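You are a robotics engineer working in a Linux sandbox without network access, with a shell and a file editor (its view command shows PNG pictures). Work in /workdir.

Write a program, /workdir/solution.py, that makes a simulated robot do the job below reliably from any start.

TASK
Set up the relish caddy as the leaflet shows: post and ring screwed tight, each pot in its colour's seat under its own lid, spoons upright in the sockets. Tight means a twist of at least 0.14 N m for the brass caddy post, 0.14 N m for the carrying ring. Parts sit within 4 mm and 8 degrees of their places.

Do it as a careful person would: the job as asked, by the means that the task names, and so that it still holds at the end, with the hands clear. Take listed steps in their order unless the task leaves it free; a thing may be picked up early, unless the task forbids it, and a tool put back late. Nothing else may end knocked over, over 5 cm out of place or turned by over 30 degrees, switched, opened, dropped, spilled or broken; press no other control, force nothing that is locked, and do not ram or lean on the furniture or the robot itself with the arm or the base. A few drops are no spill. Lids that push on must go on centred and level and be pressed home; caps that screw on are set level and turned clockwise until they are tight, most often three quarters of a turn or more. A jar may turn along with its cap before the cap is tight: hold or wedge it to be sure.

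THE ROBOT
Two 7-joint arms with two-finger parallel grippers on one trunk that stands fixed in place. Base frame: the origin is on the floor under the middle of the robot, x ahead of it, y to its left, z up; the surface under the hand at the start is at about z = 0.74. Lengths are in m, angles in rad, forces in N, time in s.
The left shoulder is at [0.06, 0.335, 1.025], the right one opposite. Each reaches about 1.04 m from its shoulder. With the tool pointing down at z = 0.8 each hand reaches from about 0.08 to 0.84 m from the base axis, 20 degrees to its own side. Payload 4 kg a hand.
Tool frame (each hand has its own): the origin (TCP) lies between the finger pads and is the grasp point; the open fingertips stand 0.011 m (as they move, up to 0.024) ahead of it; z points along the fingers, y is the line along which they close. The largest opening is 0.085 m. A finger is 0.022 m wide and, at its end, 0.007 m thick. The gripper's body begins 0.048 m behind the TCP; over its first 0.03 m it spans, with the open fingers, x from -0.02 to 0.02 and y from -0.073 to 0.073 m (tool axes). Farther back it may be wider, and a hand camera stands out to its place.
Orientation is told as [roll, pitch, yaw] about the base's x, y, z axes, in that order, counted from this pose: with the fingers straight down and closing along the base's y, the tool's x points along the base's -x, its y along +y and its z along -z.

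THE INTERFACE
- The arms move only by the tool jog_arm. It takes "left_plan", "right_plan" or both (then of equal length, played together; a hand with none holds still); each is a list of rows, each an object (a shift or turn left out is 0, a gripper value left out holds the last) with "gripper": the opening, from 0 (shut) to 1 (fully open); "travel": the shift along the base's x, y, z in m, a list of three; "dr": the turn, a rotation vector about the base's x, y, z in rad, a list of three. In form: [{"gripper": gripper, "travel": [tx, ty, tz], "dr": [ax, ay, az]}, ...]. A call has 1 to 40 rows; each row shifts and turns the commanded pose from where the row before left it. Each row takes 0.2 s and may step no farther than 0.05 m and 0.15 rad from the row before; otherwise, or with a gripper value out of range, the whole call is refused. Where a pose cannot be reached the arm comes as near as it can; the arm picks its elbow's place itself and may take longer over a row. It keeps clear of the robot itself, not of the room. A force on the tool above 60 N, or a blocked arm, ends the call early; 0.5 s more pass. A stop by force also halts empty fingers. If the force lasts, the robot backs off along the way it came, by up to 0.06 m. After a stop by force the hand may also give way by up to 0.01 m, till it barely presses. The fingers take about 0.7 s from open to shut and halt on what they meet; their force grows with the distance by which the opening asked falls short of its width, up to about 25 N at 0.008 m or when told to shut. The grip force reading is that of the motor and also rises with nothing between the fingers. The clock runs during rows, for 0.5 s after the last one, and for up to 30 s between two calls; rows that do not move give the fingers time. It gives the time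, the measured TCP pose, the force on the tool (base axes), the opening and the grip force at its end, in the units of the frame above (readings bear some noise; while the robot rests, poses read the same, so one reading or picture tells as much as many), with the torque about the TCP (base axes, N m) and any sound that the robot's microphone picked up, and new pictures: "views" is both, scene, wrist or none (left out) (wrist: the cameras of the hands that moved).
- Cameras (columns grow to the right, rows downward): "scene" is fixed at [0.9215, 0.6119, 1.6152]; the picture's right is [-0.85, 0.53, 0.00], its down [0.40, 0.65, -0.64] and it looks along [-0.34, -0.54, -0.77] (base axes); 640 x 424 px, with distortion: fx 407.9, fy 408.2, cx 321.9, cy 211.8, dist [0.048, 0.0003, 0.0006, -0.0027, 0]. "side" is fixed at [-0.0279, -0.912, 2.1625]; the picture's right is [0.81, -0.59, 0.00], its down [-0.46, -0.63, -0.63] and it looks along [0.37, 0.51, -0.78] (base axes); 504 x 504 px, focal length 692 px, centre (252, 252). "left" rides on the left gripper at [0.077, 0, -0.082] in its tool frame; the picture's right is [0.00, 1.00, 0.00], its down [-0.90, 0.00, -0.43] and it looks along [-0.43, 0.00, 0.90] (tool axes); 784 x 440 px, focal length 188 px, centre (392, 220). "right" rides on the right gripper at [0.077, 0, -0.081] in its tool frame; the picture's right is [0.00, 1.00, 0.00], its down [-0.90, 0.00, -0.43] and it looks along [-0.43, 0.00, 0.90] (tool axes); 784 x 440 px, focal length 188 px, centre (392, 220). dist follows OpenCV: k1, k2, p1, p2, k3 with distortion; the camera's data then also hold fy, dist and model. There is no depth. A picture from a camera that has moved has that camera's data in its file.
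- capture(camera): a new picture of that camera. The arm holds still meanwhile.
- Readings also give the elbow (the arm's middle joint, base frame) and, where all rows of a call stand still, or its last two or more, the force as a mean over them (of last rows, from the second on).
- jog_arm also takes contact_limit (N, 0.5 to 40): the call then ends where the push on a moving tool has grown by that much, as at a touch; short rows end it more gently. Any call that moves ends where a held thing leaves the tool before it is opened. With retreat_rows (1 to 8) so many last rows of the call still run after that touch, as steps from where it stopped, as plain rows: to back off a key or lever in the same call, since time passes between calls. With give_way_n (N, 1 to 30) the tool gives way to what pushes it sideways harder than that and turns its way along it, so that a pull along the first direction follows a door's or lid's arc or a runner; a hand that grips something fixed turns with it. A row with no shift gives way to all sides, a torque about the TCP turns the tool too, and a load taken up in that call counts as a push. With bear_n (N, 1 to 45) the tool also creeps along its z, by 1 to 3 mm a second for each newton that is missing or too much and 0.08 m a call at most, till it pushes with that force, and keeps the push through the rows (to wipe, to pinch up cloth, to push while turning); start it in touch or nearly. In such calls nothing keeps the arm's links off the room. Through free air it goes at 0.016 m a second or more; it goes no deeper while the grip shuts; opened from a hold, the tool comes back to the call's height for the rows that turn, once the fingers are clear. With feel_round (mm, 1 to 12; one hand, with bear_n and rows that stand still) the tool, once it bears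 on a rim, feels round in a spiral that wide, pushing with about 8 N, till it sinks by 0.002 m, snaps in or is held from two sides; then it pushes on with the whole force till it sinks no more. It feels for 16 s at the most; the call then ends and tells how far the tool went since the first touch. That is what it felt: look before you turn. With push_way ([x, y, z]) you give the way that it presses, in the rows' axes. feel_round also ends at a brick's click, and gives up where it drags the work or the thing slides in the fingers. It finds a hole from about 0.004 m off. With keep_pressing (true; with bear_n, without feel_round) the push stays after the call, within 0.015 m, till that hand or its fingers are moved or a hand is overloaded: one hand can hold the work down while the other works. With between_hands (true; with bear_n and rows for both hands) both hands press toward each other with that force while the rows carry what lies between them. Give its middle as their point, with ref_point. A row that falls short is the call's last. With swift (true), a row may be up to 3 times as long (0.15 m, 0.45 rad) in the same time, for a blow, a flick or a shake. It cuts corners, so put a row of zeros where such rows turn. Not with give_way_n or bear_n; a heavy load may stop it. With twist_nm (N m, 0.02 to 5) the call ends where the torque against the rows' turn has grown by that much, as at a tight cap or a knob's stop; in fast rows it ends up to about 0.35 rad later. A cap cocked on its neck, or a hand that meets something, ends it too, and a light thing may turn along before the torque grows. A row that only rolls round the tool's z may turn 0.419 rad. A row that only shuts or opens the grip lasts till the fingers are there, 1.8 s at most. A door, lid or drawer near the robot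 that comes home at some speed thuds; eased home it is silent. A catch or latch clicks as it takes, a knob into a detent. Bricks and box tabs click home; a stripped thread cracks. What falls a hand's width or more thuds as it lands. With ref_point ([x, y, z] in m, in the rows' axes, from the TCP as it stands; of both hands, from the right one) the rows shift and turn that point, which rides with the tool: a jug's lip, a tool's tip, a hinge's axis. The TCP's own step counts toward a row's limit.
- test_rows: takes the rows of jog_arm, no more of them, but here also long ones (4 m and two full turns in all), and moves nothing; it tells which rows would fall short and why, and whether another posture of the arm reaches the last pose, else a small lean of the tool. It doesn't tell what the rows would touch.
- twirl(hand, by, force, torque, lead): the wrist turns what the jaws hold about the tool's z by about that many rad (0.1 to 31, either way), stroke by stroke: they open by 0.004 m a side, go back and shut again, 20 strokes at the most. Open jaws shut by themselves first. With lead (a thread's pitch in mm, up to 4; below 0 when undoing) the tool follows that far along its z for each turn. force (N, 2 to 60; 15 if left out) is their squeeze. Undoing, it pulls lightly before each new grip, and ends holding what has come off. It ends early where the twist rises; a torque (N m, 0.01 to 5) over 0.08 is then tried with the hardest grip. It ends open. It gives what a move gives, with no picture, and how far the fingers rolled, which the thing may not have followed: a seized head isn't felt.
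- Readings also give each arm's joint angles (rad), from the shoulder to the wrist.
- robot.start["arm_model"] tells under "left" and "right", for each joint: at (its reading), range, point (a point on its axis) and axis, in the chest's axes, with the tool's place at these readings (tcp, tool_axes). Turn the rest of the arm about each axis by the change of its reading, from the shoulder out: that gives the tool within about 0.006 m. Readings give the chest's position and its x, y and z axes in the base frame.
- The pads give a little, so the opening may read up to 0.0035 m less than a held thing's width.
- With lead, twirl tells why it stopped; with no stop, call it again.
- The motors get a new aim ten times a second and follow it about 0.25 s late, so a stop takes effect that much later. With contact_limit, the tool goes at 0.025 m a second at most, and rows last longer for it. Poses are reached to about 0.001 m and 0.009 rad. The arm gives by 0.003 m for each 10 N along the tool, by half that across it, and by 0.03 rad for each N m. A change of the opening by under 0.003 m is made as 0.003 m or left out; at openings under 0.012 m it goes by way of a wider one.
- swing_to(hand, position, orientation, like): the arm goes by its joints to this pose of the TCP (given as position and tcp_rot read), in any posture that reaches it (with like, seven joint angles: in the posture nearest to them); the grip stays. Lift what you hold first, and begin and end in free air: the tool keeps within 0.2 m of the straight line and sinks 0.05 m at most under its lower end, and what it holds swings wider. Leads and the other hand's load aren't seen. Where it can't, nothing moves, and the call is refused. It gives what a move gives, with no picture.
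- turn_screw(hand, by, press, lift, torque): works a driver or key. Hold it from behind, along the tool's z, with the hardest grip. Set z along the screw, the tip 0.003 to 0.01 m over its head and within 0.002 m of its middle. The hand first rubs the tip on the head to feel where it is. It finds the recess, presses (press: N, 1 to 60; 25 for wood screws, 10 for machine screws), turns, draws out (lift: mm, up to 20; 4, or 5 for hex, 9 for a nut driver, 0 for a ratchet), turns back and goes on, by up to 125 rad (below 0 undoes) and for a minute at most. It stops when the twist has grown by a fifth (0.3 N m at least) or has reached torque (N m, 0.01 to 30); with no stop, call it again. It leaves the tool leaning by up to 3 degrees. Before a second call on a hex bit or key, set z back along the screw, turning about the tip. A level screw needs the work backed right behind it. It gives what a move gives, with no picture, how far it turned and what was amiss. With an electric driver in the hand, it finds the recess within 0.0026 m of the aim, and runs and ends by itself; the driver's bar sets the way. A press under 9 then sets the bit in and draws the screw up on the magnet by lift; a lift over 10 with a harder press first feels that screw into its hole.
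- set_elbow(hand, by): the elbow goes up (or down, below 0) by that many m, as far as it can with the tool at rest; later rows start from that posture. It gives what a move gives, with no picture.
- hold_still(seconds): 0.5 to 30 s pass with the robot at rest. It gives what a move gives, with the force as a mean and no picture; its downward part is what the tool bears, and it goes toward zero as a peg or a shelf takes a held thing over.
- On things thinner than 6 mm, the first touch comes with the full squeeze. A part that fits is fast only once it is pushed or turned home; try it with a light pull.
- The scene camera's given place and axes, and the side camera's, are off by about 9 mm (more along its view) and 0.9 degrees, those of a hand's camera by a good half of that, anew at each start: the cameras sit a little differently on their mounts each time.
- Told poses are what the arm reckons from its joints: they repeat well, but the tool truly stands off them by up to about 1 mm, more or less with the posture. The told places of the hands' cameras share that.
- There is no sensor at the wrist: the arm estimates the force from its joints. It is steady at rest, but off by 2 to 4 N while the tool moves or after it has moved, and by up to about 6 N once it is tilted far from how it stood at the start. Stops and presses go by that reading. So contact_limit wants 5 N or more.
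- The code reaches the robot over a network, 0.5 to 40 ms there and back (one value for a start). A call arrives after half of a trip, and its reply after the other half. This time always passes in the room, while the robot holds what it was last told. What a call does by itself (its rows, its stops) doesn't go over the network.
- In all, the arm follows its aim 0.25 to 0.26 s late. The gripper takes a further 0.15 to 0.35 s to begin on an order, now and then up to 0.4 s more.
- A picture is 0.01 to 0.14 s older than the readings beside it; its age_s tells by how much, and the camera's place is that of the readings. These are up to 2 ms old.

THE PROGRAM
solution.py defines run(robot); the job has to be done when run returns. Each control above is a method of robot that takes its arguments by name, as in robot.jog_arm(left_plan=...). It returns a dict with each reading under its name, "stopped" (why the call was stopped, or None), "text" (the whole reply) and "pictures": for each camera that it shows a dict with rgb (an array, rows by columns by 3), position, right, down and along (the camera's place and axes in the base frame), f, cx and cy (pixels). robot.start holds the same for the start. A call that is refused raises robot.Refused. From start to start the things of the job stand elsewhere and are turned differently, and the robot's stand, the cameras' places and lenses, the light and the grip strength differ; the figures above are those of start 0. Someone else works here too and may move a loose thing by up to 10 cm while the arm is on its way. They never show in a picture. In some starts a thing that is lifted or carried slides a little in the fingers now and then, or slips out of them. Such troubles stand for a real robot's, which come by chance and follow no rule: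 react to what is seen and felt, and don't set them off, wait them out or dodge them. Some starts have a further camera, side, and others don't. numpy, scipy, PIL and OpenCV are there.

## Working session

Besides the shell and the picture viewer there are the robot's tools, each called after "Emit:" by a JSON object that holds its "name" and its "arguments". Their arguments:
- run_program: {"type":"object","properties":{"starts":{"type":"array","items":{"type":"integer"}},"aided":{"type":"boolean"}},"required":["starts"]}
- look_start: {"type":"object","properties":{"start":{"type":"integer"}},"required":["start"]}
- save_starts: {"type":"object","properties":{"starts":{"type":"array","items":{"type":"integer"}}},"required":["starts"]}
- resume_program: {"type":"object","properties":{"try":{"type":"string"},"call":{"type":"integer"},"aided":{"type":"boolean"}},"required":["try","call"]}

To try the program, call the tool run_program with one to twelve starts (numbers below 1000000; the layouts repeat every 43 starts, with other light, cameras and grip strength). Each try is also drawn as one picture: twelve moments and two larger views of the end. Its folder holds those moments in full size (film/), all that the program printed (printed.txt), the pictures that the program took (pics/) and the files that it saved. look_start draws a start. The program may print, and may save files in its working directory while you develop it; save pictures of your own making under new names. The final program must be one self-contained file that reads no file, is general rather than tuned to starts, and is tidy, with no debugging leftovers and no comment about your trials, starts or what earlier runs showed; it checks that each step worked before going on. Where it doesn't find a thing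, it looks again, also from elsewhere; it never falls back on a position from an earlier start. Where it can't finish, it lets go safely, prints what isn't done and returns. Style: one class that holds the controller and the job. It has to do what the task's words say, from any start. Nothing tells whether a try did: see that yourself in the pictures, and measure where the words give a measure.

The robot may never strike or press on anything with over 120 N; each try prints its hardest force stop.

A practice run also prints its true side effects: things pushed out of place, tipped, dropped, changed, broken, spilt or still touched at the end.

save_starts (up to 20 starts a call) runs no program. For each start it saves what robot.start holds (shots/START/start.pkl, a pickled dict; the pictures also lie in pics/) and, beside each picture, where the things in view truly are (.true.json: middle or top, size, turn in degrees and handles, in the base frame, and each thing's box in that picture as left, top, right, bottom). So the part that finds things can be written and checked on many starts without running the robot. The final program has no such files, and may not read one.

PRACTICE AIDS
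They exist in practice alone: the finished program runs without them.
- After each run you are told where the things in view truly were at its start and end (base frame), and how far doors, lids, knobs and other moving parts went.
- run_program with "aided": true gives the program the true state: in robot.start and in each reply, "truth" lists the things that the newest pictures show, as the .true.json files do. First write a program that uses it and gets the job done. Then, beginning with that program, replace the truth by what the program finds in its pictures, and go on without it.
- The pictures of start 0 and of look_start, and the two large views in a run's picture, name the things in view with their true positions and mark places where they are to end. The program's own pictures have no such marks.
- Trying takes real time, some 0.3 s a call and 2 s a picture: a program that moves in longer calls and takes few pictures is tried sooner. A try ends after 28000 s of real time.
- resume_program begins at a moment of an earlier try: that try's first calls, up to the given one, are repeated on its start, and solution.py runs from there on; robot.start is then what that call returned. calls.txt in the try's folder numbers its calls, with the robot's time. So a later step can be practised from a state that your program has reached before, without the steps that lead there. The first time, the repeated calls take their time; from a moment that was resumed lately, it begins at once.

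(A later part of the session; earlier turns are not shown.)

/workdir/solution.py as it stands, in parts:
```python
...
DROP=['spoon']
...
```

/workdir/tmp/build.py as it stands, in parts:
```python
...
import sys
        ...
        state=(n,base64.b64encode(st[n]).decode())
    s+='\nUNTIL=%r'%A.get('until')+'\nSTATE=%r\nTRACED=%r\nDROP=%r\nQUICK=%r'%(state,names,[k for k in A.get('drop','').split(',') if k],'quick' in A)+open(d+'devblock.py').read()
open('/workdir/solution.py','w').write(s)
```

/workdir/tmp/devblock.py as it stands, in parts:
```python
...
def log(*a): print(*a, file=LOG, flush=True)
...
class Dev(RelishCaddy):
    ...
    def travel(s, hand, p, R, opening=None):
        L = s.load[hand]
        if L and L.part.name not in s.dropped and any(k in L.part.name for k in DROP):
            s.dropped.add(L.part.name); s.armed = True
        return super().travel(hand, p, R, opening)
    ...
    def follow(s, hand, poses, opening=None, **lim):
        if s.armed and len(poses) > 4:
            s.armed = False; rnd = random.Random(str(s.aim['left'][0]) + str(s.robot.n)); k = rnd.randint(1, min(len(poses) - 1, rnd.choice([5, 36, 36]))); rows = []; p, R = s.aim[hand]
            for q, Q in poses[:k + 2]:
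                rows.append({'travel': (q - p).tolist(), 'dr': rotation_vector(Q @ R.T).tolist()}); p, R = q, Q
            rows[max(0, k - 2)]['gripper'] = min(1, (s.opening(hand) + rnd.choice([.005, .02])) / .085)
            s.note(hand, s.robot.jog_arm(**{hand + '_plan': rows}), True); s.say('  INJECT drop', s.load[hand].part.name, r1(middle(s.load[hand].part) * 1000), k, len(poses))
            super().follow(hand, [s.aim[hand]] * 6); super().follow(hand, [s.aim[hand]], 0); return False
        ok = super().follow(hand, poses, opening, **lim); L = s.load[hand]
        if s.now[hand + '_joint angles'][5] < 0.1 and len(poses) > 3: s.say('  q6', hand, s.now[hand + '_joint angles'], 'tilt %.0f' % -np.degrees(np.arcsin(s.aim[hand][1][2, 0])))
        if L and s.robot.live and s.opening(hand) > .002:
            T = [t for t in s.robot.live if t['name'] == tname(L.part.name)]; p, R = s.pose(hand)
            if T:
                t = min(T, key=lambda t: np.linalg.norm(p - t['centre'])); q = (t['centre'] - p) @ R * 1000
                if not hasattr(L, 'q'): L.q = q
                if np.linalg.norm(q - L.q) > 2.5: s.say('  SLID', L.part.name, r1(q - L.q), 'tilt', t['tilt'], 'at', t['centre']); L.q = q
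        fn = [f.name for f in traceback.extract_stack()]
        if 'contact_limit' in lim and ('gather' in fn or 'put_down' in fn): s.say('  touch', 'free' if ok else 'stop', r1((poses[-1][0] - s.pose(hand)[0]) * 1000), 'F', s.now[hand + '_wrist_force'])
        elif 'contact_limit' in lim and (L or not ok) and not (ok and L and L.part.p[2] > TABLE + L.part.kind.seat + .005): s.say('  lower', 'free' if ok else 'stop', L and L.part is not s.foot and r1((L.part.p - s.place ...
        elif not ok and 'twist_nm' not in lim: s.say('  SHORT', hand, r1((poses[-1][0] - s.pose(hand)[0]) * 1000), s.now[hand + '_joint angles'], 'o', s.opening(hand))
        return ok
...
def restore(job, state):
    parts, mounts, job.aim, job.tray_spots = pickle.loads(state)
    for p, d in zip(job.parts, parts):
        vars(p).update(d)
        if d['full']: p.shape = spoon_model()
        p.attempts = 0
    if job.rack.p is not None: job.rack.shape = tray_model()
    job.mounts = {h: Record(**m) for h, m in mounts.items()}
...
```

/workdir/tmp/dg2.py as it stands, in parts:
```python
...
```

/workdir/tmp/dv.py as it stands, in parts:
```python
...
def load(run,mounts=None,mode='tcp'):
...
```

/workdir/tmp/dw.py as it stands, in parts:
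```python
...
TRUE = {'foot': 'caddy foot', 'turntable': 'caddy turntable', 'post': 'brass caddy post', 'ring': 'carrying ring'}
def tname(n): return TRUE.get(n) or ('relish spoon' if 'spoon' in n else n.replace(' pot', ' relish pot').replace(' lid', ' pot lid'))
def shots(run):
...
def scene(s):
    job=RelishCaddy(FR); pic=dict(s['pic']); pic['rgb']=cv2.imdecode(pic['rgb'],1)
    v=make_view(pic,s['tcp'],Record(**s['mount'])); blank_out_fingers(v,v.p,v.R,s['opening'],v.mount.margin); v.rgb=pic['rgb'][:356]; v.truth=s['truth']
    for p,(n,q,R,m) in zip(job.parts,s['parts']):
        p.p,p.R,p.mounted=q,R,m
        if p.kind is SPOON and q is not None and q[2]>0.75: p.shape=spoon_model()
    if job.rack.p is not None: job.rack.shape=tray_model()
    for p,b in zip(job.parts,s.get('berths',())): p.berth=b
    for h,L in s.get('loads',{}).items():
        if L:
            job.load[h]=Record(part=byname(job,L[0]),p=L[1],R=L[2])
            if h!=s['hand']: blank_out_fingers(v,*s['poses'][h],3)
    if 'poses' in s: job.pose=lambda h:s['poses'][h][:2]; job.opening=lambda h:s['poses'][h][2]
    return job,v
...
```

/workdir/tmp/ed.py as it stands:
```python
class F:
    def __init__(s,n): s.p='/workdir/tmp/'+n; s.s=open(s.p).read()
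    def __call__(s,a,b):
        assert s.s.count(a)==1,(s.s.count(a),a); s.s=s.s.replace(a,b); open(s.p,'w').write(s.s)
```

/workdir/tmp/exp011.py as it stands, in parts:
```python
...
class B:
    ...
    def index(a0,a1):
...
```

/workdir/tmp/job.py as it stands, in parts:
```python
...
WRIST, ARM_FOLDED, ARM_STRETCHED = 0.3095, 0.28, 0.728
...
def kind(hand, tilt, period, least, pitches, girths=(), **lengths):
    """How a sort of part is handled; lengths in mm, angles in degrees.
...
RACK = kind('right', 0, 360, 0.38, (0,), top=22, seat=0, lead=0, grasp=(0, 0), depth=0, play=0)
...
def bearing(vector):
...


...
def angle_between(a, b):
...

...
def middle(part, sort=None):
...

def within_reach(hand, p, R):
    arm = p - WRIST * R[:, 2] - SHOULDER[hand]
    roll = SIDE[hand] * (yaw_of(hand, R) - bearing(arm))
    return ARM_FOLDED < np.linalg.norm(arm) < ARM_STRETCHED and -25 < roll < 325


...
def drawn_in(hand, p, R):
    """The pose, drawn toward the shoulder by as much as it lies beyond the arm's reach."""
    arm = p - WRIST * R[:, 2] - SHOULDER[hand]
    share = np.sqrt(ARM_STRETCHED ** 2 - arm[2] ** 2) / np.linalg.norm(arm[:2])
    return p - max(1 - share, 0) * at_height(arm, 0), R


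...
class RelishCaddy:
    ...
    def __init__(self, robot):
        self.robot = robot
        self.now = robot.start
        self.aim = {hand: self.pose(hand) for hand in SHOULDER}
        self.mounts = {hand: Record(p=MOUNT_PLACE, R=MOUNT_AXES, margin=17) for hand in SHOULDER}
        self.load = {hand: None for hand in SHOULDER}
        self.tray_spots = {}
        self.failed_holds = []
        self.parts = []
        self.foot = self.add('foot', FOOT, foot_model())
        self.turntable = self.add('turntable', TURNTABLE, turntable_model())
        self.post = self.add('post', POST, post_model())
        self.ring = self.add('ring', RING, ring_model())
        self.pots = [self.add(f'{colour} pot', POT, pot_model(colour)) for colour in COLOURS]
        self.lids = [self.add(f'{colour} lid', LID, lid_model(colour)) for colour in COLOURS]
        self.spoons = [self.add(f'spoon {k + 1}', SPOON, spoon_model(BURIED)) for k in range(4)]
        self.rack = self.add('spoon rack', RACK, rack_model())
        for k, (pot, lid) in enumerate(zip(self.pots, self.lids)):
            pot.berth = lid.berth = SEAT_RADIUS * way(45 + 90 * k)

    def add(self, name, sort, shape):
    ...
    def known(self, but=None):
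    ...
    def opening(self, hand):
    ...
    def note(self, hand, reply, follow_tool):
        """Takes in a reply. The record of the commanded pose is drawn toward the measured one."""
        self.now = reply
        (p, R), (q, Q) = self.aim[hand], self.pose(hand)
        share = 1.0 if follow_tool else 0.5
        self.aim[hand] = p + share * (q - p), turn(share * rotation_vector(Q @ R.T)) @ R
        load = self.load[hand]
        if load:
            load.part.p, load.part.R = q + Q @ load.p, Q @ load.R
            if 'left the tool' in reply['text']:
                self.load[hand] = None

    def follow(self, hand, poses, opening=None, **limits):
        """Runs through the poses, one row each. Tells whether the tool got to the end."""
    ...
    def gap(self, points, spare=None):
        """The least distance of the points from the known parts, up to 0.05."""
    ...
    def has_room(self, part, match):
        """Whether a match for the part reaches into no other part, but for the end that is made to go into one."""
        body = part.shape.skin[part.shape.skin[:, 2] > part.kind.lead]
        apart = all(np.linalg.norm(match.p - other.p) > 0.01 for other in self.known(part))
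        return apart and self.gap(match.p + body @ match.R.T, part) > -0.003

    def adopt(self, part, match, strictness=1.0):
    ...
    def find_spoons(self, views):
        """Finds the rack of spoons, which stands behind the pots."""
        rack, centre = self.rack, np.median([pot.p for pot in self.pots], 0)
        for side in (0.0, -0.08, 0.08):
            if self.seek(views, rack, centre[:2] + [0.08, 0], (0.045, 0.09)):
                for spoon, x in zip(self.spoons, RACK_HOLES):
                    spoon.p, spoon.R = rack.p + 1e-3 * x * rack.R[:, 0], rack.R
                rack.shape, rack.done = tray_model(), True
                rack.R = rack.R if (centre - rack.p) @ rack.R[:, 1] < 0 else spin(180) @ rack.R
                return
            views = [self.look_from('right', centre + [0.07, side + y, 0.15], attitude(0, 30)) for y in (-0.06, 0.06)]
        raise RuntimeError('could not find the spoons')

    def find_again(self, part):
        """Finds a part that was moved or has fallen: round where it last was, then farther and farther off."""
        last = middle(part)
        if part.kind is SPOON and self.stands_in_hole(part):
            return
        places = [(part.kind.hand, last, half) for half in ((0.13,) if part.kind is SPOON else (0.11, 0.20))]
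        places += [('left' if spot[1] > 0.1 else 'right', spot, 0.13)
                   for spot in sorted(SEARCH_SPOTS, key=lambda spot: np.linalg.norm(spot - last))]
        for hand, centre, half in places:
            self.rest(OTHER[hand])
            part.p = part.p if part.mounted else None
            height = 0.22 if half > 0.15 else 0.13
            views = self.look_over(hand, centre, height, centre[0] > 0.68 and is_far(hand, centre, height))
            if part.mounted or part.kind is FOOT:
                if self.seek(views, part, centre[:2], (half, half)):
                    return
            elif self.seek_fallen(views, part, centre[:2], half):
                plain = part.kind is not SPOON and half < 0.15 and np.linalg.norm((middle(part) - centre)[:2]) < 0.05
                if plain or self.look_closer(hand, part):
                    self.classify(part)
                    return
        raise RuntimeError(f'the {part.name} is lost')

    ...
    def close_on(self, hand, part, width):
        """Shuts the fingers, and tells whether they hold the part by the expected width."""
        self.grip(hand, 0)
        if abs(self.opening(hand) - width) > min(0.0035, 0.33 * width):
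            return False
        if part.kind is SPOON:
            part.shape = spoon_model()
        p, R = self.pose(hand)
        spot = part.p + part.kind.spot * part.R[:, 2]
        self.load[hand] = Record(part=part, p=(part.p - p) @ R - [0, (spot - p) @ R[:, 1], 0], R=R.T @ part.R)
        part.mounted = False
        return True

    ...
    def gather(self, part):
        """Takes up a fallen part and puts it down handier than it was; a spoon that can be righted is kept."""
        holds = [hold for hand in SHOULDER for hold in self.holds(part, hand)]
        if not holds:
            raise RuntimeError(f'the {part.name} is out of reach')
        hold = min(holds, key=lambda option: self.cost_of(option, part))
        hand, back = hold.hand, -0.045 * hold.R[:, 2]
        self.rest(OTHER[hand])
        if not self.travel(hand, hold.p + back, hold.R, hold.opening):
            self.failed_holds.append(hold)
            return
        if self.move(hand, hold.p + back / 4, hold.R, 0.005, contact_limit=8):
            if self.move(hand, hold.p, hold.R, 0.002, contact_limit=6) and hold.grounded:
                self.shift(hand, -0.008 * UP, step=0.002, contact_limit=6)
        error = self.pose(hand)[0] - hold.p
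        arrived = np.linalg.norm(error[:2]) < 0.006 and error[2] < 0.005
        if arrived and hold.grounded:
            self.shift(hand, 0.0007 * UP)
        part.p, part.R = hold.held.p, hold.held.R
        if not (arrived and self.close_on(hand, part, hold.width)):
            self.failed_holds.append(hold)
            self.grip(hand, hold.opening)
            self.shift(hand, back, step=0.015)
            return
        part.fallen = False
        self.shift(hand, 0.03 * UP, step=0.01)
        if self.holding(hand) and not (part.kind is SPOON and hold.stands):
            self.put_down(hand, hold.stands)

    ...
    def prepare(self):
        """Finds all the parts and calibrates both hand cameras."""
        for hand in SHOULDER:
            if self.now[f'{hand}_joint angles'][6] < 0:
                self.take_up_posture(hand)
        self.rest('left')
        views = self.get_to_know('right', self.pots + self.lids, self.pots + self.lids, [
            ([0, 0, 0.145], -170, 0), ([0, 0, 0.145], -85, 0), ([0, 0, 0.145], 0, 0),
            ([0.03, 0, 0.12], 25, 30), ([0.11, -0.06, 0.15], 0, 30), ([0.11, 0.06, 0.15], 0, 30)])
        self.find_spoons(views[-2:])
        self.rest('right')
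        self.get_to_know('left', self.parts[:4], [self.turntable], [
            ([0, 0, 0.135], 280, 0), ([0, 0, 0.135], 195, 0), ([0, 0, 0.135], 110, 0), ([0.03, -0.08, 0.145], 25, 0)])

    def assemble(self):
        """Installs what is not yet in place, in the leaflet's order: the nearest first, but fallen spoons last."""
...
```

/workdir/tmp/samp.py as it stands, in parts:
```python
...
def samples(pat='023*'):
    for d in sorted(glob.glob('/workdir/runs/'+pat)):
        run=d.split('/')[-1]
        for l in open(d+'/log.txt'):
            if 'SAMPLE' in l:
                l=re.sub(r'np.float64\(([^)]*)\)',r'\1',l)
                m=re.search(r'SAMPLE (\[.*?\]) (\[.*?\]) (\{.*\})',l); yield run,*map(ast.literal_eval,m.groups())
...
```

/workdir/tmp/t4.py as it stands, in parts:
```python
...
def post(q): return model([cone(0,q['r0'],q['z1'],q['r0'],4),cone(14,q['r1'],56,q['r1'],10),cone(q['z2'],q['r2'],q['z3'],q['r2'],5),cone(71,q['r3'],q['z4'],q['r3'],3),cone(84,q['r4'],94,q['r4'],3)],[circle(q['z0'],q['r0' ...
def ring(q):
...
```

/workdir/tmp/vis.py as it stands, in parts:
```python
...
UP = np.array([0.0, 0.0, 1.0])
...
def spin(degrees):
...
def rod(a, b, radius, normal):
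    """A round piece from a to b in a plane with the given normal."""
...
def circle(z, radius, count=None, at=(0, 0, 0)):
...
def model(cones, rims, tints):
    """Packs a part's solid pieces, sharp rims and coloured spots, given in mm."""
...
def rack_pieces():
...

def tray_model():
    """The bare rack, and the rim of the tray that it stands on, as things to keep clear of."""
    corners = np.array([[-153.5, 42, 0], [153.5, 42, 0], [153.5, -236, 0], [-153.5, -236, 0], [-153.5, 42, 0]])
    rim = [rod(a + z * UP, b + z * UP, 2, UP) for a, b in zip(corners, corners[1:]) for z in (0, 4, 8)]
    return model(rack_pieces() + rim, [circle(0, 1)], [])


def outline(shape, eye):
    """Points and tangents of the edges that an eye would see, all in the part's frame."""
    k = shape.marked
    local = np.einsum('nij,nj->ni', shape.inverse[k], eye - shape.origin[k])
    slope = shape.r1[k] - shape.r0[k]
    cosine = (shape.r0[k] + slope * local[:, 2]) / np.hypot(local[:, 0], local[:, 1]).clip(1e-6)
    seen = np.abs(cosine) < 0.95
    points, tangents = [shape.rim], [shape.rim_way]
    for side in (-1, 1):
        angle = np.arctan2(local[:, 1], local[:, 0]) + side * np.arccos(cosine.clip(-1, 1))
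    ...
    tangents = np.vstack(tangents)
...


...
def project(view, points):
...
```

View /workdir/tmp/a.png

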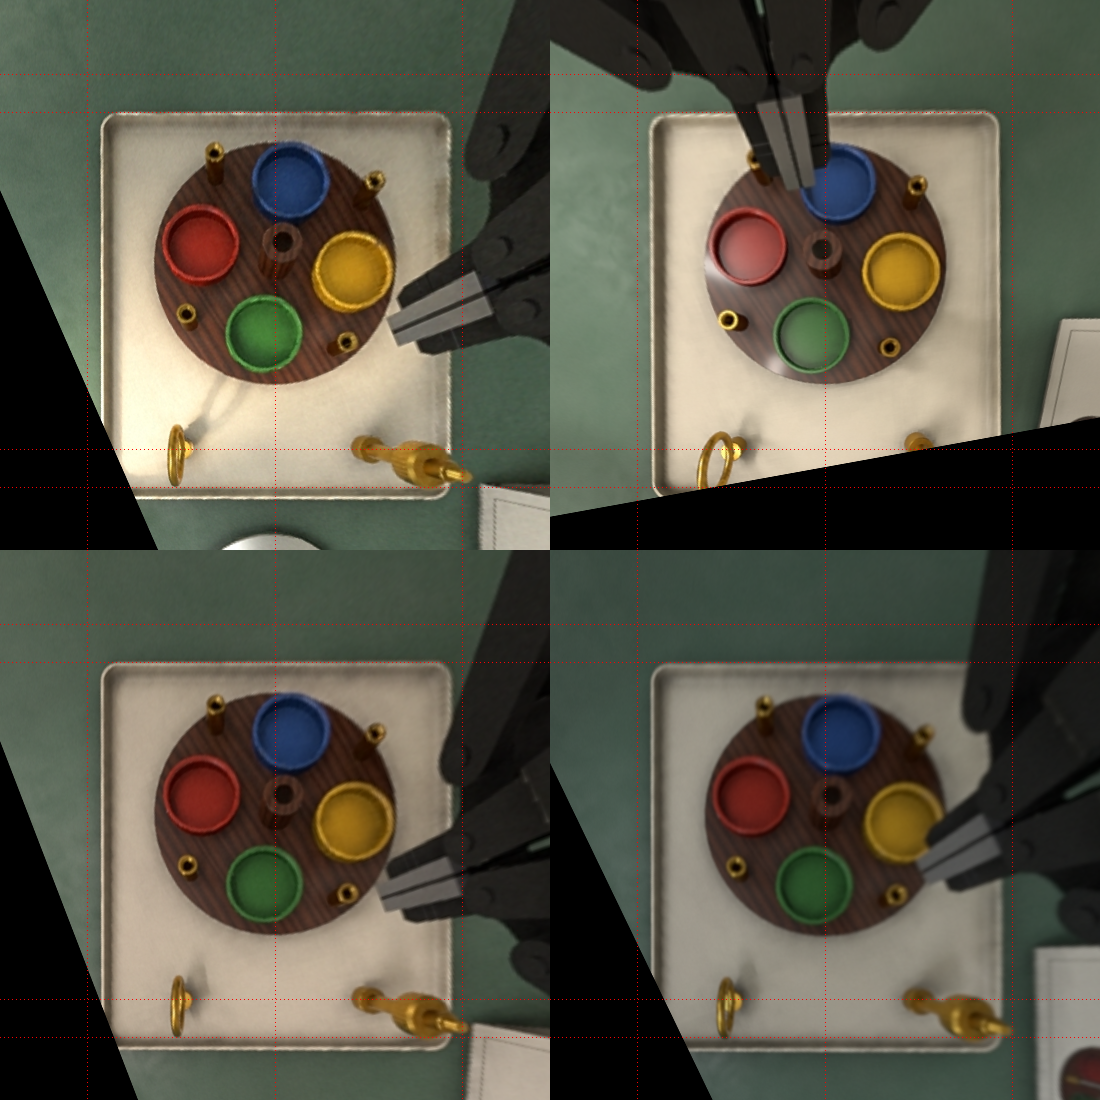

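```bash
cd /workdir/tmp; cat > t36.py <<'E'
import re,glob,numpy as np
rows=[]
for f in sorted(glob.glob('../runs/024*/log.txt')):
    prev=None
    for l in open(f):
        m=re.match(r'(\d+) \d+s +seek_fallen spoon \d (ok|NOT) ([\d.]+)/([\d.]+)/([\d.]+) err\[([^\]]*)\]( tilt ([\d.]+)/true (\S+))?',l)
        if not m: continue
        n=int(m.group(1)); e,t,s=map(float,m.group(3,4,5)); err=np.abs([float(x) for x in m.group(6).split()]).max()
        merit=e*np.clip((t+.1)/.8,0,1); close=prev is not None and prev[1]=='ok' and n-prev[0]<=10 and not prev[2]
        if 'start42' in f and n>570: break
        rows.append((close,err<7,merit,e,t,f[8:19],n,err)); prev=n,m.group(2),close
for close in (False,True):
    for true in (True,False):
        r=sorted(x[2:5] for x in rows if x[0]==close and x[1]==true)
        if not true: r=r[-22:]
        print('close' if close else 'wide','true' if true else 'false',len(r),' '.join('%.2f(%.2f)'%(a,c) for a,b,c in r))
print([x[2:] for x in rows if x[0] and not x[1] and x[2]>.285])
E
python3 t36.py | sed 's/np.float64//g' | cut -c1-1500; python3 dg2.py 024_start39 024_start41 024_start40 | grep -v "seek_fallen\|RESET\|NOTHING\|sits_right\|HOLD cost 14 \|tilt -45 z" | cut -c1-100
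```

```text
wide true 37 0.31(0.53) 0.33(0.58) 0.36(0.55) 0.40(0.62) 0.40(0.53) 0.41(0.92) 0.42(0.47) 0.45(0.77) 0.47(0.61) 0.48(0.65) 0.48(0.73) 0.48(0.77) 0.49(0.68) 0.49(1.00) 0.50(0.68) 0.50(0.87) 0.51(0.64) 0.52(0.81) 0.54(0.79) 0.55(0.87) 0.57(0.74) 0.57(0.95) 0.60(0.74) 0.61(0.73) 0.63(0.79) 0.63(0.86) 0.63(0.94) 0.64(0.91) 0.64(0.96) 0.66(0.92) 0.67(0.85) 0.68(0.75) 0.69(0.88) 0.69(0.91) 0.72(0.82) 0.72(0.90) 0.73(0.91)
wide false 22 0.39(0.68) 0.40(0.79) 0.40(0.57) 0.41(0.77) 0.41(0.77) 0.41(0.79) 0.41(0.57) 0.43(0.96) 0.44(0.83) 0.45(0.59) 0.45(0.53) 0.46(0.68) 0.46(0.78) 0.47(0.71) 0.48(0.94) 0.49(0.65) 0.51(0.83) 0.52(0.94) 0.53(0.84) 0.55(1.00) 0.56(0.81) 0.58(0.69)
close true 42 0.17(0.26) 0.23(0.56) 0.30(0.60) 0.31(0.32) 0.32(0.58) 0.32(0.49) 0.34(0.39) 0.35(0.56) 0.37(0.38) 0.38(0.61) 0.39(0.62) 0.39(0.72) 0.41(0.67) 0.43(0.60) 0.43(0.73) 0.44(0.92) 0.44(0.98) 0.45(0.62) 0.45(1.00) 0.48(0.82) 0.49(0.54) 0.49(0.71) 0.49(0.85) 0.49(0.90) 0.49(0.98) 0.50(0.57) 0.52(0.86) 0.54(0.68) 0.54(0.70) 0.54(0.86) 0.55(0.81) 0.55(0.87) 0.56(0.57) 0.60(0.81) 0.62(0.67) 0.62(0.64) 0.63(0.67) 0.63(0.64) 0.65(0.83) 0.66(0.81) 0.67(0.71) 0.74(0.81)
close false 22 0.21(0.44) 0.22(0.52) 0.22(0.53) 0.23(0.73) 0.23(0.75) 0.23(0.39) 0.23(0.42) 0.25(0.47) 0.25(0.39) 0.25(0.43) 0.26(0.47) 0.26(0.43) 0.26(0.57) 0.26(0.57) 0.26(0.57) 0.27(0.45) 0.27(0.33) 0.28(0.55) 0.31(0.53) 0.31(0.55) 0.32(0.56) 0.43(0.72)
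[((0.30875), 0.38, 0.55, '024_start37', 635, (62.8)), ((0.43), 0.43, 0.72, '024_start40', 508, (58.2)), ((0.307125), 0.39, 0.53, '024_start42', 408, (212.0)), ((0.32175), 0.39, 0.56, '024_start42', 567, (213.2))]
== 024_start39
362 INJECT drop spoon 1 [579.0 60.1 879.1] 11 15
389 FOUND spoon 1 [627.2 19.6 745.2] fallen
397 INJECT drop spoon 2 [696.4 -108.7 879.2] 3 16
568 SKIP the spoon 2 is lost
576 INJECT drop spoon 3 [639.5 -52.9 879.3] 8 18
616 FOUND spoon 3 [628.2 20.1 749.9] fallen
625 INJECT drop spoon 4 [645.3 -94.5 879.1] 9 21
706 FOUND spoon 4 [756.0 -73.7 758.0] fallen
712 HOLD cost 110 skew 0 stands False grounded True spot 46
712 GRASP spoon 1 right True 0.006 yaw -152 tilt -30 z 0.7673
717 SHORT right [13.4 3.8 21.9] [0.276, 1.428, -0.391, 0.159, 0.353, 2.056, 3.06] o 0.0341
729 FOUND spoon 1 [585.9 -159.6 748.1] fallen
735 HOLD cost 105 skew 0 stands False grounded True spot 46
735 GRASP spoon 3 right False 0.0 yaw 29 tilt 15 z 0.7672
878 SKIP the spoon 3 is lost
883 HOLD cost 144 skew 19 stands False grounded False spot 35
883 GRASP spoon 4 right True 0.006 yaw 5 tilt 15 z 0.7786
900 FOUND spoon 4 [565.5 -215.8 748.1] fallen
== 024_start41
34 track foot NOT 0.10/0.39/0.93 d7.5 err[-57.9 27.8 -0.5]
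374 INJECT drop spoon 1 [639.4 -9.5 878.8] 6 14
433 FOUND spoon 1 [793.4 3.0 745.0] fallen
441 INJECT drop spoon 2 [628.5 -19.1 879.2] 8 16
468 FOUND spoon 2 [733.1 47.3 744.9] fallen
476 INJECT drop spoon 3 [588.3 40.8 863.0] 15 18
515 FOUND spoon 3 [731.2 49.0 749.4] fallen
523 INJECT drop spoon 4 [690.1 -212.9 879.5] 4 20
644 FOUND spoon 4 [849.9 -255.9 742.7] fallen
649 HOLD cost 134 skew 0 stands False grounded True spot 57
808 SKIP the spoon 3 is lost
815 HOLD cost 105 skew 0 stands False grounded True spot 46
815 GRASP spoon 2 right True 0.0061 yaw -122 tilt -15 z 0.7671
832 FOUND spoon 2 [583.2 -168.6 747.9] fallen
838 HOLD cost 105 skew 0 stands False grounded True spot 46
838 GRASP spoon 1 right True 0.0061 yaw 10 tilt 15 z 0.7673
855 FOUND spoon 1 [561.0 -226.0 747.6] fallen
921 HOLD cost 54 skew 20 stands True grounded True spot 46
== 024_start40
364 INJECT drop spoon 1 [691.3 -56.8 879.0] 3 16
405 FOUND spoon 1 [783.7 -77.2 754.3] fallen
413 INJECT drop spoon 2 [710.7 -129.6 879.2] 2 17
508 FOUND spoon 2 [702.9 -308.2 746.2] fallen
516 INJECT drop spoon 3 [531.2 49.3 879.2] 14 19
543 FOUND spoon 3 [507.4 58.9 772.5] fallen
551 INJECT drop spoon 4 [710.3 -250.1 878.6] 1 21
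600 FOUND spoon 4 [790.5 -103.0 753.7] fallen
606 HOLD cost 111 skew 0 stands False grounded True spot 11
606 GRASP spoon 3 right True 0.0055 yaw 28 tilt -0 z 0.7814
609 touch stop [0.3 -0.5 -15.4]
623 FOUND spoon 3 [584.7 -159.9 748.0] fallen
629 HOLD cost 105 skew 0 stands False grounded True spot 46
629 GRASP spoon 1 right True 0.006 yaw -34 tilt 15 z 0.7664
632 touch stop [0.8 0.3 -16.6]
646 FOUND spoon 1 [561.8 -216.5 747.4] fallen
680 HOLD cost 105 skew 0 stands False grounded True spot 46
680 GRASP spoon 4 right False 0.0 yaw 24 tilt 15 z 0.7662
694 FOUND spoon 4 [789.3 -137.9 744.9] fallen
700 HOLD cost 110 skew 0 stands False grounded True spot 46
700 GRASP spoon 4 right True 0.006 yaw -234 tilt -30 z 0.7668
705 SHORT right [14.8 4.7 28.1] [0.239, 1.452, -0.859, 0.195, 0.78, 2.051, 2.997] o 0.034
717 FOUND spoon 4 [583.7 -159.0 747.6] fallen
783 touch stop [0.4 -0.1 -9.8]
785 HOLD cost 123 skew 0 stands False grounded True spot 11
785 GRASP spoon 2 right False 0.004 yaw 4 tilt -0 z 0.7687
799 FOUND spoon 2 [763.3 -285.7 756.5] fallen
803 HOLD cost 112 skew 0 stands False grounded False spot 23
803 GRASP spoon 2 right True 0.006 yaw -14 tilt 15 z 0.7784
820 FOUND spoon 2 [585.0 -159.2 748.3] fallen
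```

```bash
cd /workdir/tmp; sed -n '/^397 /,/SKIP/p' ../runs/024_start39/log.txt | grep seek_fallen | cut -c1-100 | head -16; cat > t37.py <<'E'
from dw import *
S=shots('024_start39'); ims=[]
for k in sorted(S):
    if 412<k<568:
        s=S[k]; T=[t for t in s['truth'] if t['name']=='relish spoon' and t['tilt']>45 and t['centre'][0]>0.75]
        if T and np.linalg.norm(np.array(T[0]['centre'][:2])-s['tcp'][:2])<0.17:
            job,v=scene(s); c=project(v,np.array(T[0]['centre'])); x,y=np.int32(c)
            im=np.pad(v.rgb,((80,80),(80,80),(0,0)))[max(y,0):y+160,max(x,0):x+160]
            if im.shape[:2]==(160,160): im=cv2.resize(im,(320,320),interpolation=cv2.INTER_CUBIC); cv2.putText(im,str(k),(5,20),0,.6,(255,0,0),2); ims.append(im)
print(T,len(ims)); ims=(ims+[0*ims[0]]*8)[:8]
cv2.imwrite('a.png',np.vstack([np.hstack(ims[:4]),np.hstack(ims[4:])])[...,::-1])
E
python3 t37.py
```

```text
416 758s      seek_fallen spoon 2 NOT 0.28/0.73/1.00 err[-148.0 -89.0 20.4] tilt 79.4/true 90
421 803s      seek_fallen spoon 2 ok 0.38/0.60/0.88 err[-12.8 11.8 45.5] tilt 68.7/true 90
429 850s      seek_fallen spoon 2 NOT 0.28/0.56/0.53 err[0.7 -1.2 2.0] tilt 89.0/true 90
434 869s      seek_fallen spoon 2 ok 0.33/0.75/0.96 err[-25.2 -28.1 6.3] tilt 91.1/true 97
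442 916s      seek_fallen spoon 2 NOT 0.32/0.41/0.99 err[-22.9 -26.6 5.2] tilt 91.7/true 97
447 937s      seek_fallen spoon 2 NOT 0.37/0.51/1.00 err[-79.8 -7.4 23.6] tilt 89.5/true 90
452 982s      seek_fallen spoon 2 ok 0.41/0.50/0.73 err[-64.0 -26.2 6.0] tilt 93.4/true 90
460 1028s      seek_fallen spoon 2 NOT 0.31/0.57/0.89 err[-63.1 -26.6 5.3] tilt 84.7/true 90
465 1046s      seek_fallen spoon 2 ok 0.44/0.57/0.61 err[60.0 175.4 46.3] tilt 67.6/true 90
478 1103s      seek_fallen spoon 2 ok 0.35/0.69/1.00 err[-21.2 -47.0 38.2] tilt 68.6/true 97
486 1145s      seek_fallen spoon 2 NOT 0.39/0.43/0.68 err[-29.9 -47.8 -8.4] tilt 90.8/true 97
491 1164s      seek_fallen spoon 2 ok 0.34/0.67/1.00 err[78.8 267.6 2.9] tilt 91.8/true 90
499 1209s      seek_fallen spoon 2 NOT 0.20/0.38/1.00 err[73.7 268.5 4.2] tilt 101.2/true 90
504 1226s      seek_fallen spoon 2 ok 0.40/0.67/0.83 err[34.2 36.8 -35.8] tilt 77.2/true 0
512 1272s      seek_fallen spoon 2 NOT 0.31/0.57/0.96 err[42.5 26.3 -47.1] tilt 91.1/true 0
517 1292s      seek_fallen spoon 2 NOT 0.35/0.47/1.00 err[-109.2 270.3 23.9] tilt 105.9/true 90
[{'name': 'relish spoon', 'centre': [0.787, -0.061, 0.751], 'size': [0.021, 0.007, 0.098], 'yaw': 140.0, 'tilt': 97, 'foot_top_z': [0.742, 0.76]}] 19
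```

View /workdir/tmp/a.png

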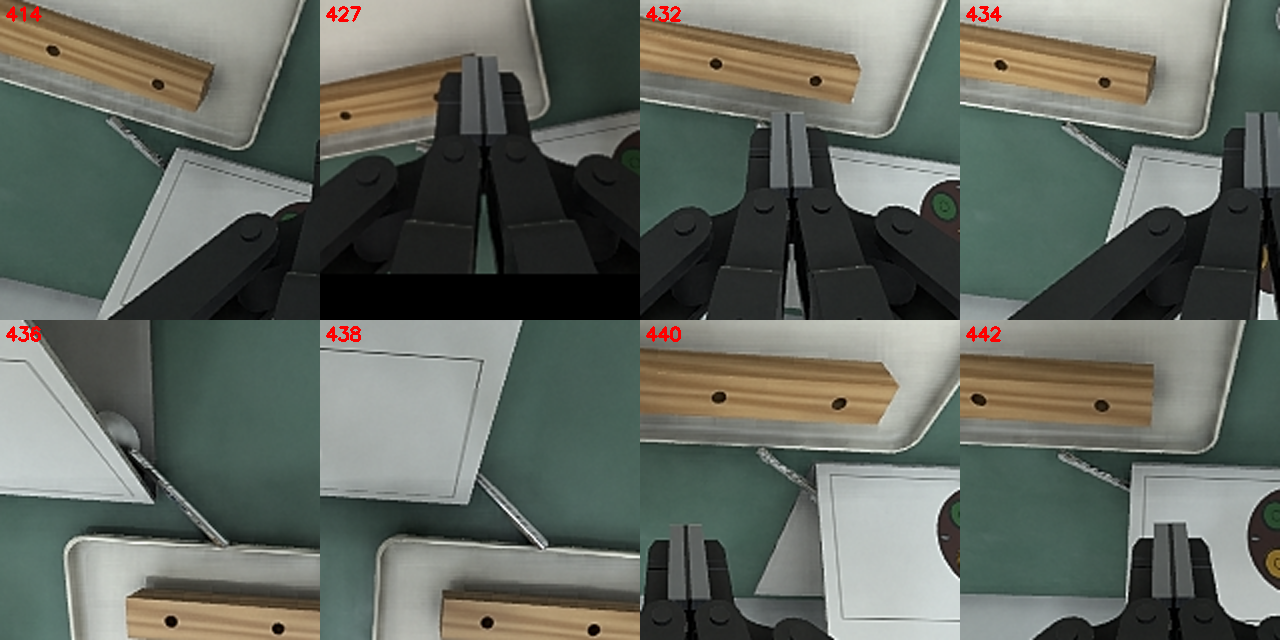

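```bash
cd /workdir/tmp; cp job.py job_v24.py; cp vis.py vis_v24.py; python3 - <<'E'
from ed import F
v=F('vis.py')
a=v.s.index('def tray_model'); b=v.s.index('def outline')
v(v.s[a:b],'''def tray_model(half, start, end, pieces=()):
    """A tray's rim, and what is fixed on the tray, as things to keep clear of."""
    corners = np.array([[-half, start, 0], [half, start, 0], [half, end, 0], [-half, end, 0], [-half, start, 0]])
    rim = [rod(a + z * UP, b + z * UP, 2, UP) for a, b in zip(corners, corners[1:]) for z in (0, 4, 8)]
    return model([*pieces, *rim], [circle(0, 1)], [])


''')
j=F('job.py')
j('''tray_model(), True''','''tray_model(153.5, 42, -236, rack_pieces()), True''')
j('''        for k, (pot, lid) in enumerate(zip(self.pots, self.lids)):
''','''        self.left_tray = self.add('left tray', TRAYWARE, tray_model(138.5, 0, 307))
        self.rack.done = self.left_tray.done = True
        for k, (pot, lid) in enumerate(zip(self.pots, self.lids)):
''')
j('''rack.shape, rack.done = tray_model(153.5, 42, -236, rack_pieces()), True''','''rack.shape = tray_model(153.5, 42, -236, rack_pieces())''')
j.s=j.s.replace('RACK,','TRAYWARE,').replace('RACK)','TRAYWARE)').replace('RACK =','TRAYWARE =').replace('is RACK ','is TRAYWARE ')
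j('''    def find_again(self''','''    def locate_left_tray(self):
        """The post and the ring stand on two pins of the left tray, which tell where its rim runs."""
        span = self.post.p - self.ring.p
        if abs(np.linalg.norm(span) - 0.15) < 0.005:
            self.left_tray.R = spin(bearing(span))
            self.left_tray.p = self.ring.p + span / 2 - 0.038 * self.left_tray.R[:, 1]

    def find_again(self''')
j('''([0.03, -0.08, 0.145], 25, 0)])
''','''([0.03, -0.08, 0.145], 25, 0)])
        self.locate_left_tray()
''')
# reach
j('''def within_reach(hand, p, R):''','''def longest_arm(arm, R):
    """How far the wrist gets from the shoulder: the elbow has to bend if the tool points back at the robot."""
    return ARM_STRETCHED - 0.0045 * max(angle_between(arm, R[:, 2]) - 118, 0)


def within_reach(hand, p, R):''')
j('''np.linalg.norm(arm) < ARM_STRETCHED and''','''np.linalg.norm(arm) < longest_arm(arm, R) and''')
j('''np.sqrt(ARM_STRETCHED ** 2 - arm[2] ** 2)''','''np.sqrt(longest_arm(arm, R) ** 2 - arm[2] ** 2)''')
# width
j('''        if abs(self.opening(hand) - width) > min(0.0035, 0.33 * width):
''','''        if not max(width - 0.0035, 0.87 * width) < self.opening(hand) < min(width + 0.0035, 1.3 * width):
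''')
# duplicates and phantoms
j('''        """Whether a match for the part reaches into no other part, but for the end that is made to go into one."""
        body = part.shape.skin[part.shape.skin[:, 2] > part.kind.lead]
        apart = all(np.linalg.norm(match.p - other.p) > 0.01 for other in self.known(part))
        return apart and self.gap(match.p + body @ match.R.T, part) > -0.003
''','''        """Whether a match reaches into no other part, and lies not where the fingers have twice met nothing."""
        body, centre = part.shape.skin[part.shape.skin[:, 2] > part.kind.lead], middle(match, part.kind)
        apart = all(np.linalg.norm(match.p - other.p) > 0.01 for other in self.known(part))
        twin = any(np.linalg.norm(centre - middle(other)) < 0.01 for other in self.known(part) if other.kind is part.kind)
        misses = sum(np.linalg.norm(centre - place) < 0.025 for place in self.empty_places)
        return apart and not twin and misses < 2 and self.gap(match.p + body @ match.R.T, part) > -0.003
''')
j('''        self.failed_holds = []
''','''        self.failed_holds = []
        self.empty_places = []
''')
j('''        if not (arrived and self.close_on(hand, part, hold.width)):
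            self.failed_holds.append(hold)
''','''        if not (arrived and self.close_on(hand, part, hold.width)):
            self.failed_holds.append(hold)
            if self.opening(hand) < 0.002:
                self.empty_places.append(middle(part))
''')
# a load that is gone without a word
j('''            if 'left the tool' in reply['text']:
                self.load[hand] = None
''','''            if 'left the tool' in reply['text'] or self.opening(hand) < 0.002:
                self.load[hand] = None
''')
d=F('devblock.py')
d('''super().follow(hand, [s.aim[hand]], 0); return False''','''super().follow(hand, [s.aim[hand]], 0); s.now = dict(s.now, stopped='left'); return False''')
d('''job.rack.shape = tray_model()''','''job.rack.shape = tray_model(153.5, 42, -236, rack_pieces())''')
d('''if L and L.part.name not in s.dropped and any(k in L.part.name for k in DROP):''','''if L and L.part.name not in s.dropped and any(k in L.part.name for k in DROP) and all(not p.fallen for p in s.parts):''')
w=F('dw.py'); w('job.rack.shape=tray_model()','job.rack.shape=tray_model(153.5, 42, -236, rack_pieces())')
E
grep -n "RACK\b\|TRAYWARE" job.py; grep -h "GRASP\|  lower" ../runs/0{19,20,22,24}*/log.txt | grep -o " o 0\.0[0-9]*" | sort | uniq -c | awk '{printf "%s:%s ",$3,$1}'
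```

```text
45:TRAYWARE = kind('right', 0, 360, 0.38, (0,), top=22, seat=0, lead=0, grasp=(0, 0), depth=0, play=0)
171:        self.rack = self.add('spoon rack', TRAYWARE, rack_model())
172:        self.left_tray = self.add('left tray', TRAYWARE, tray_model(138.5, 0, 307))
401:        turns = range(0, part.kind.period or 1, 4 if part.kind is TRAYWARE else 10 if part.kind is TURNTABLE else 30)
560:            loose = not other.mounted and not other.fallen and other.kind not in (SPOON, TRAYWARE)
0.0054:2 0.0055:4 0.0056:12 0.0057:1 0.0058:3 0.0059:24 0.006:26 0.0061:20 0.0175:3 0.0176:2 0.0177:1 0.0179:19 0.018:39 0.0181:16 0.0252:1 0.0255:7 0.0256:10 0.0257:4 0.0258:10 0.0279:4 0.028:6 0.0281:9 0.0282:2 0.0339:3 0.0495:2 0.0496:3 0.0497:1 0.0499:29 0.05:46 0.0501:7 
```

```bash
cd /workdir; python3 tmp/build.py dev "drop=turntable,post,ring,green,spoon 3"; python3 -c "import solution"; rm -f log.txt
```

```text
(no output)
```

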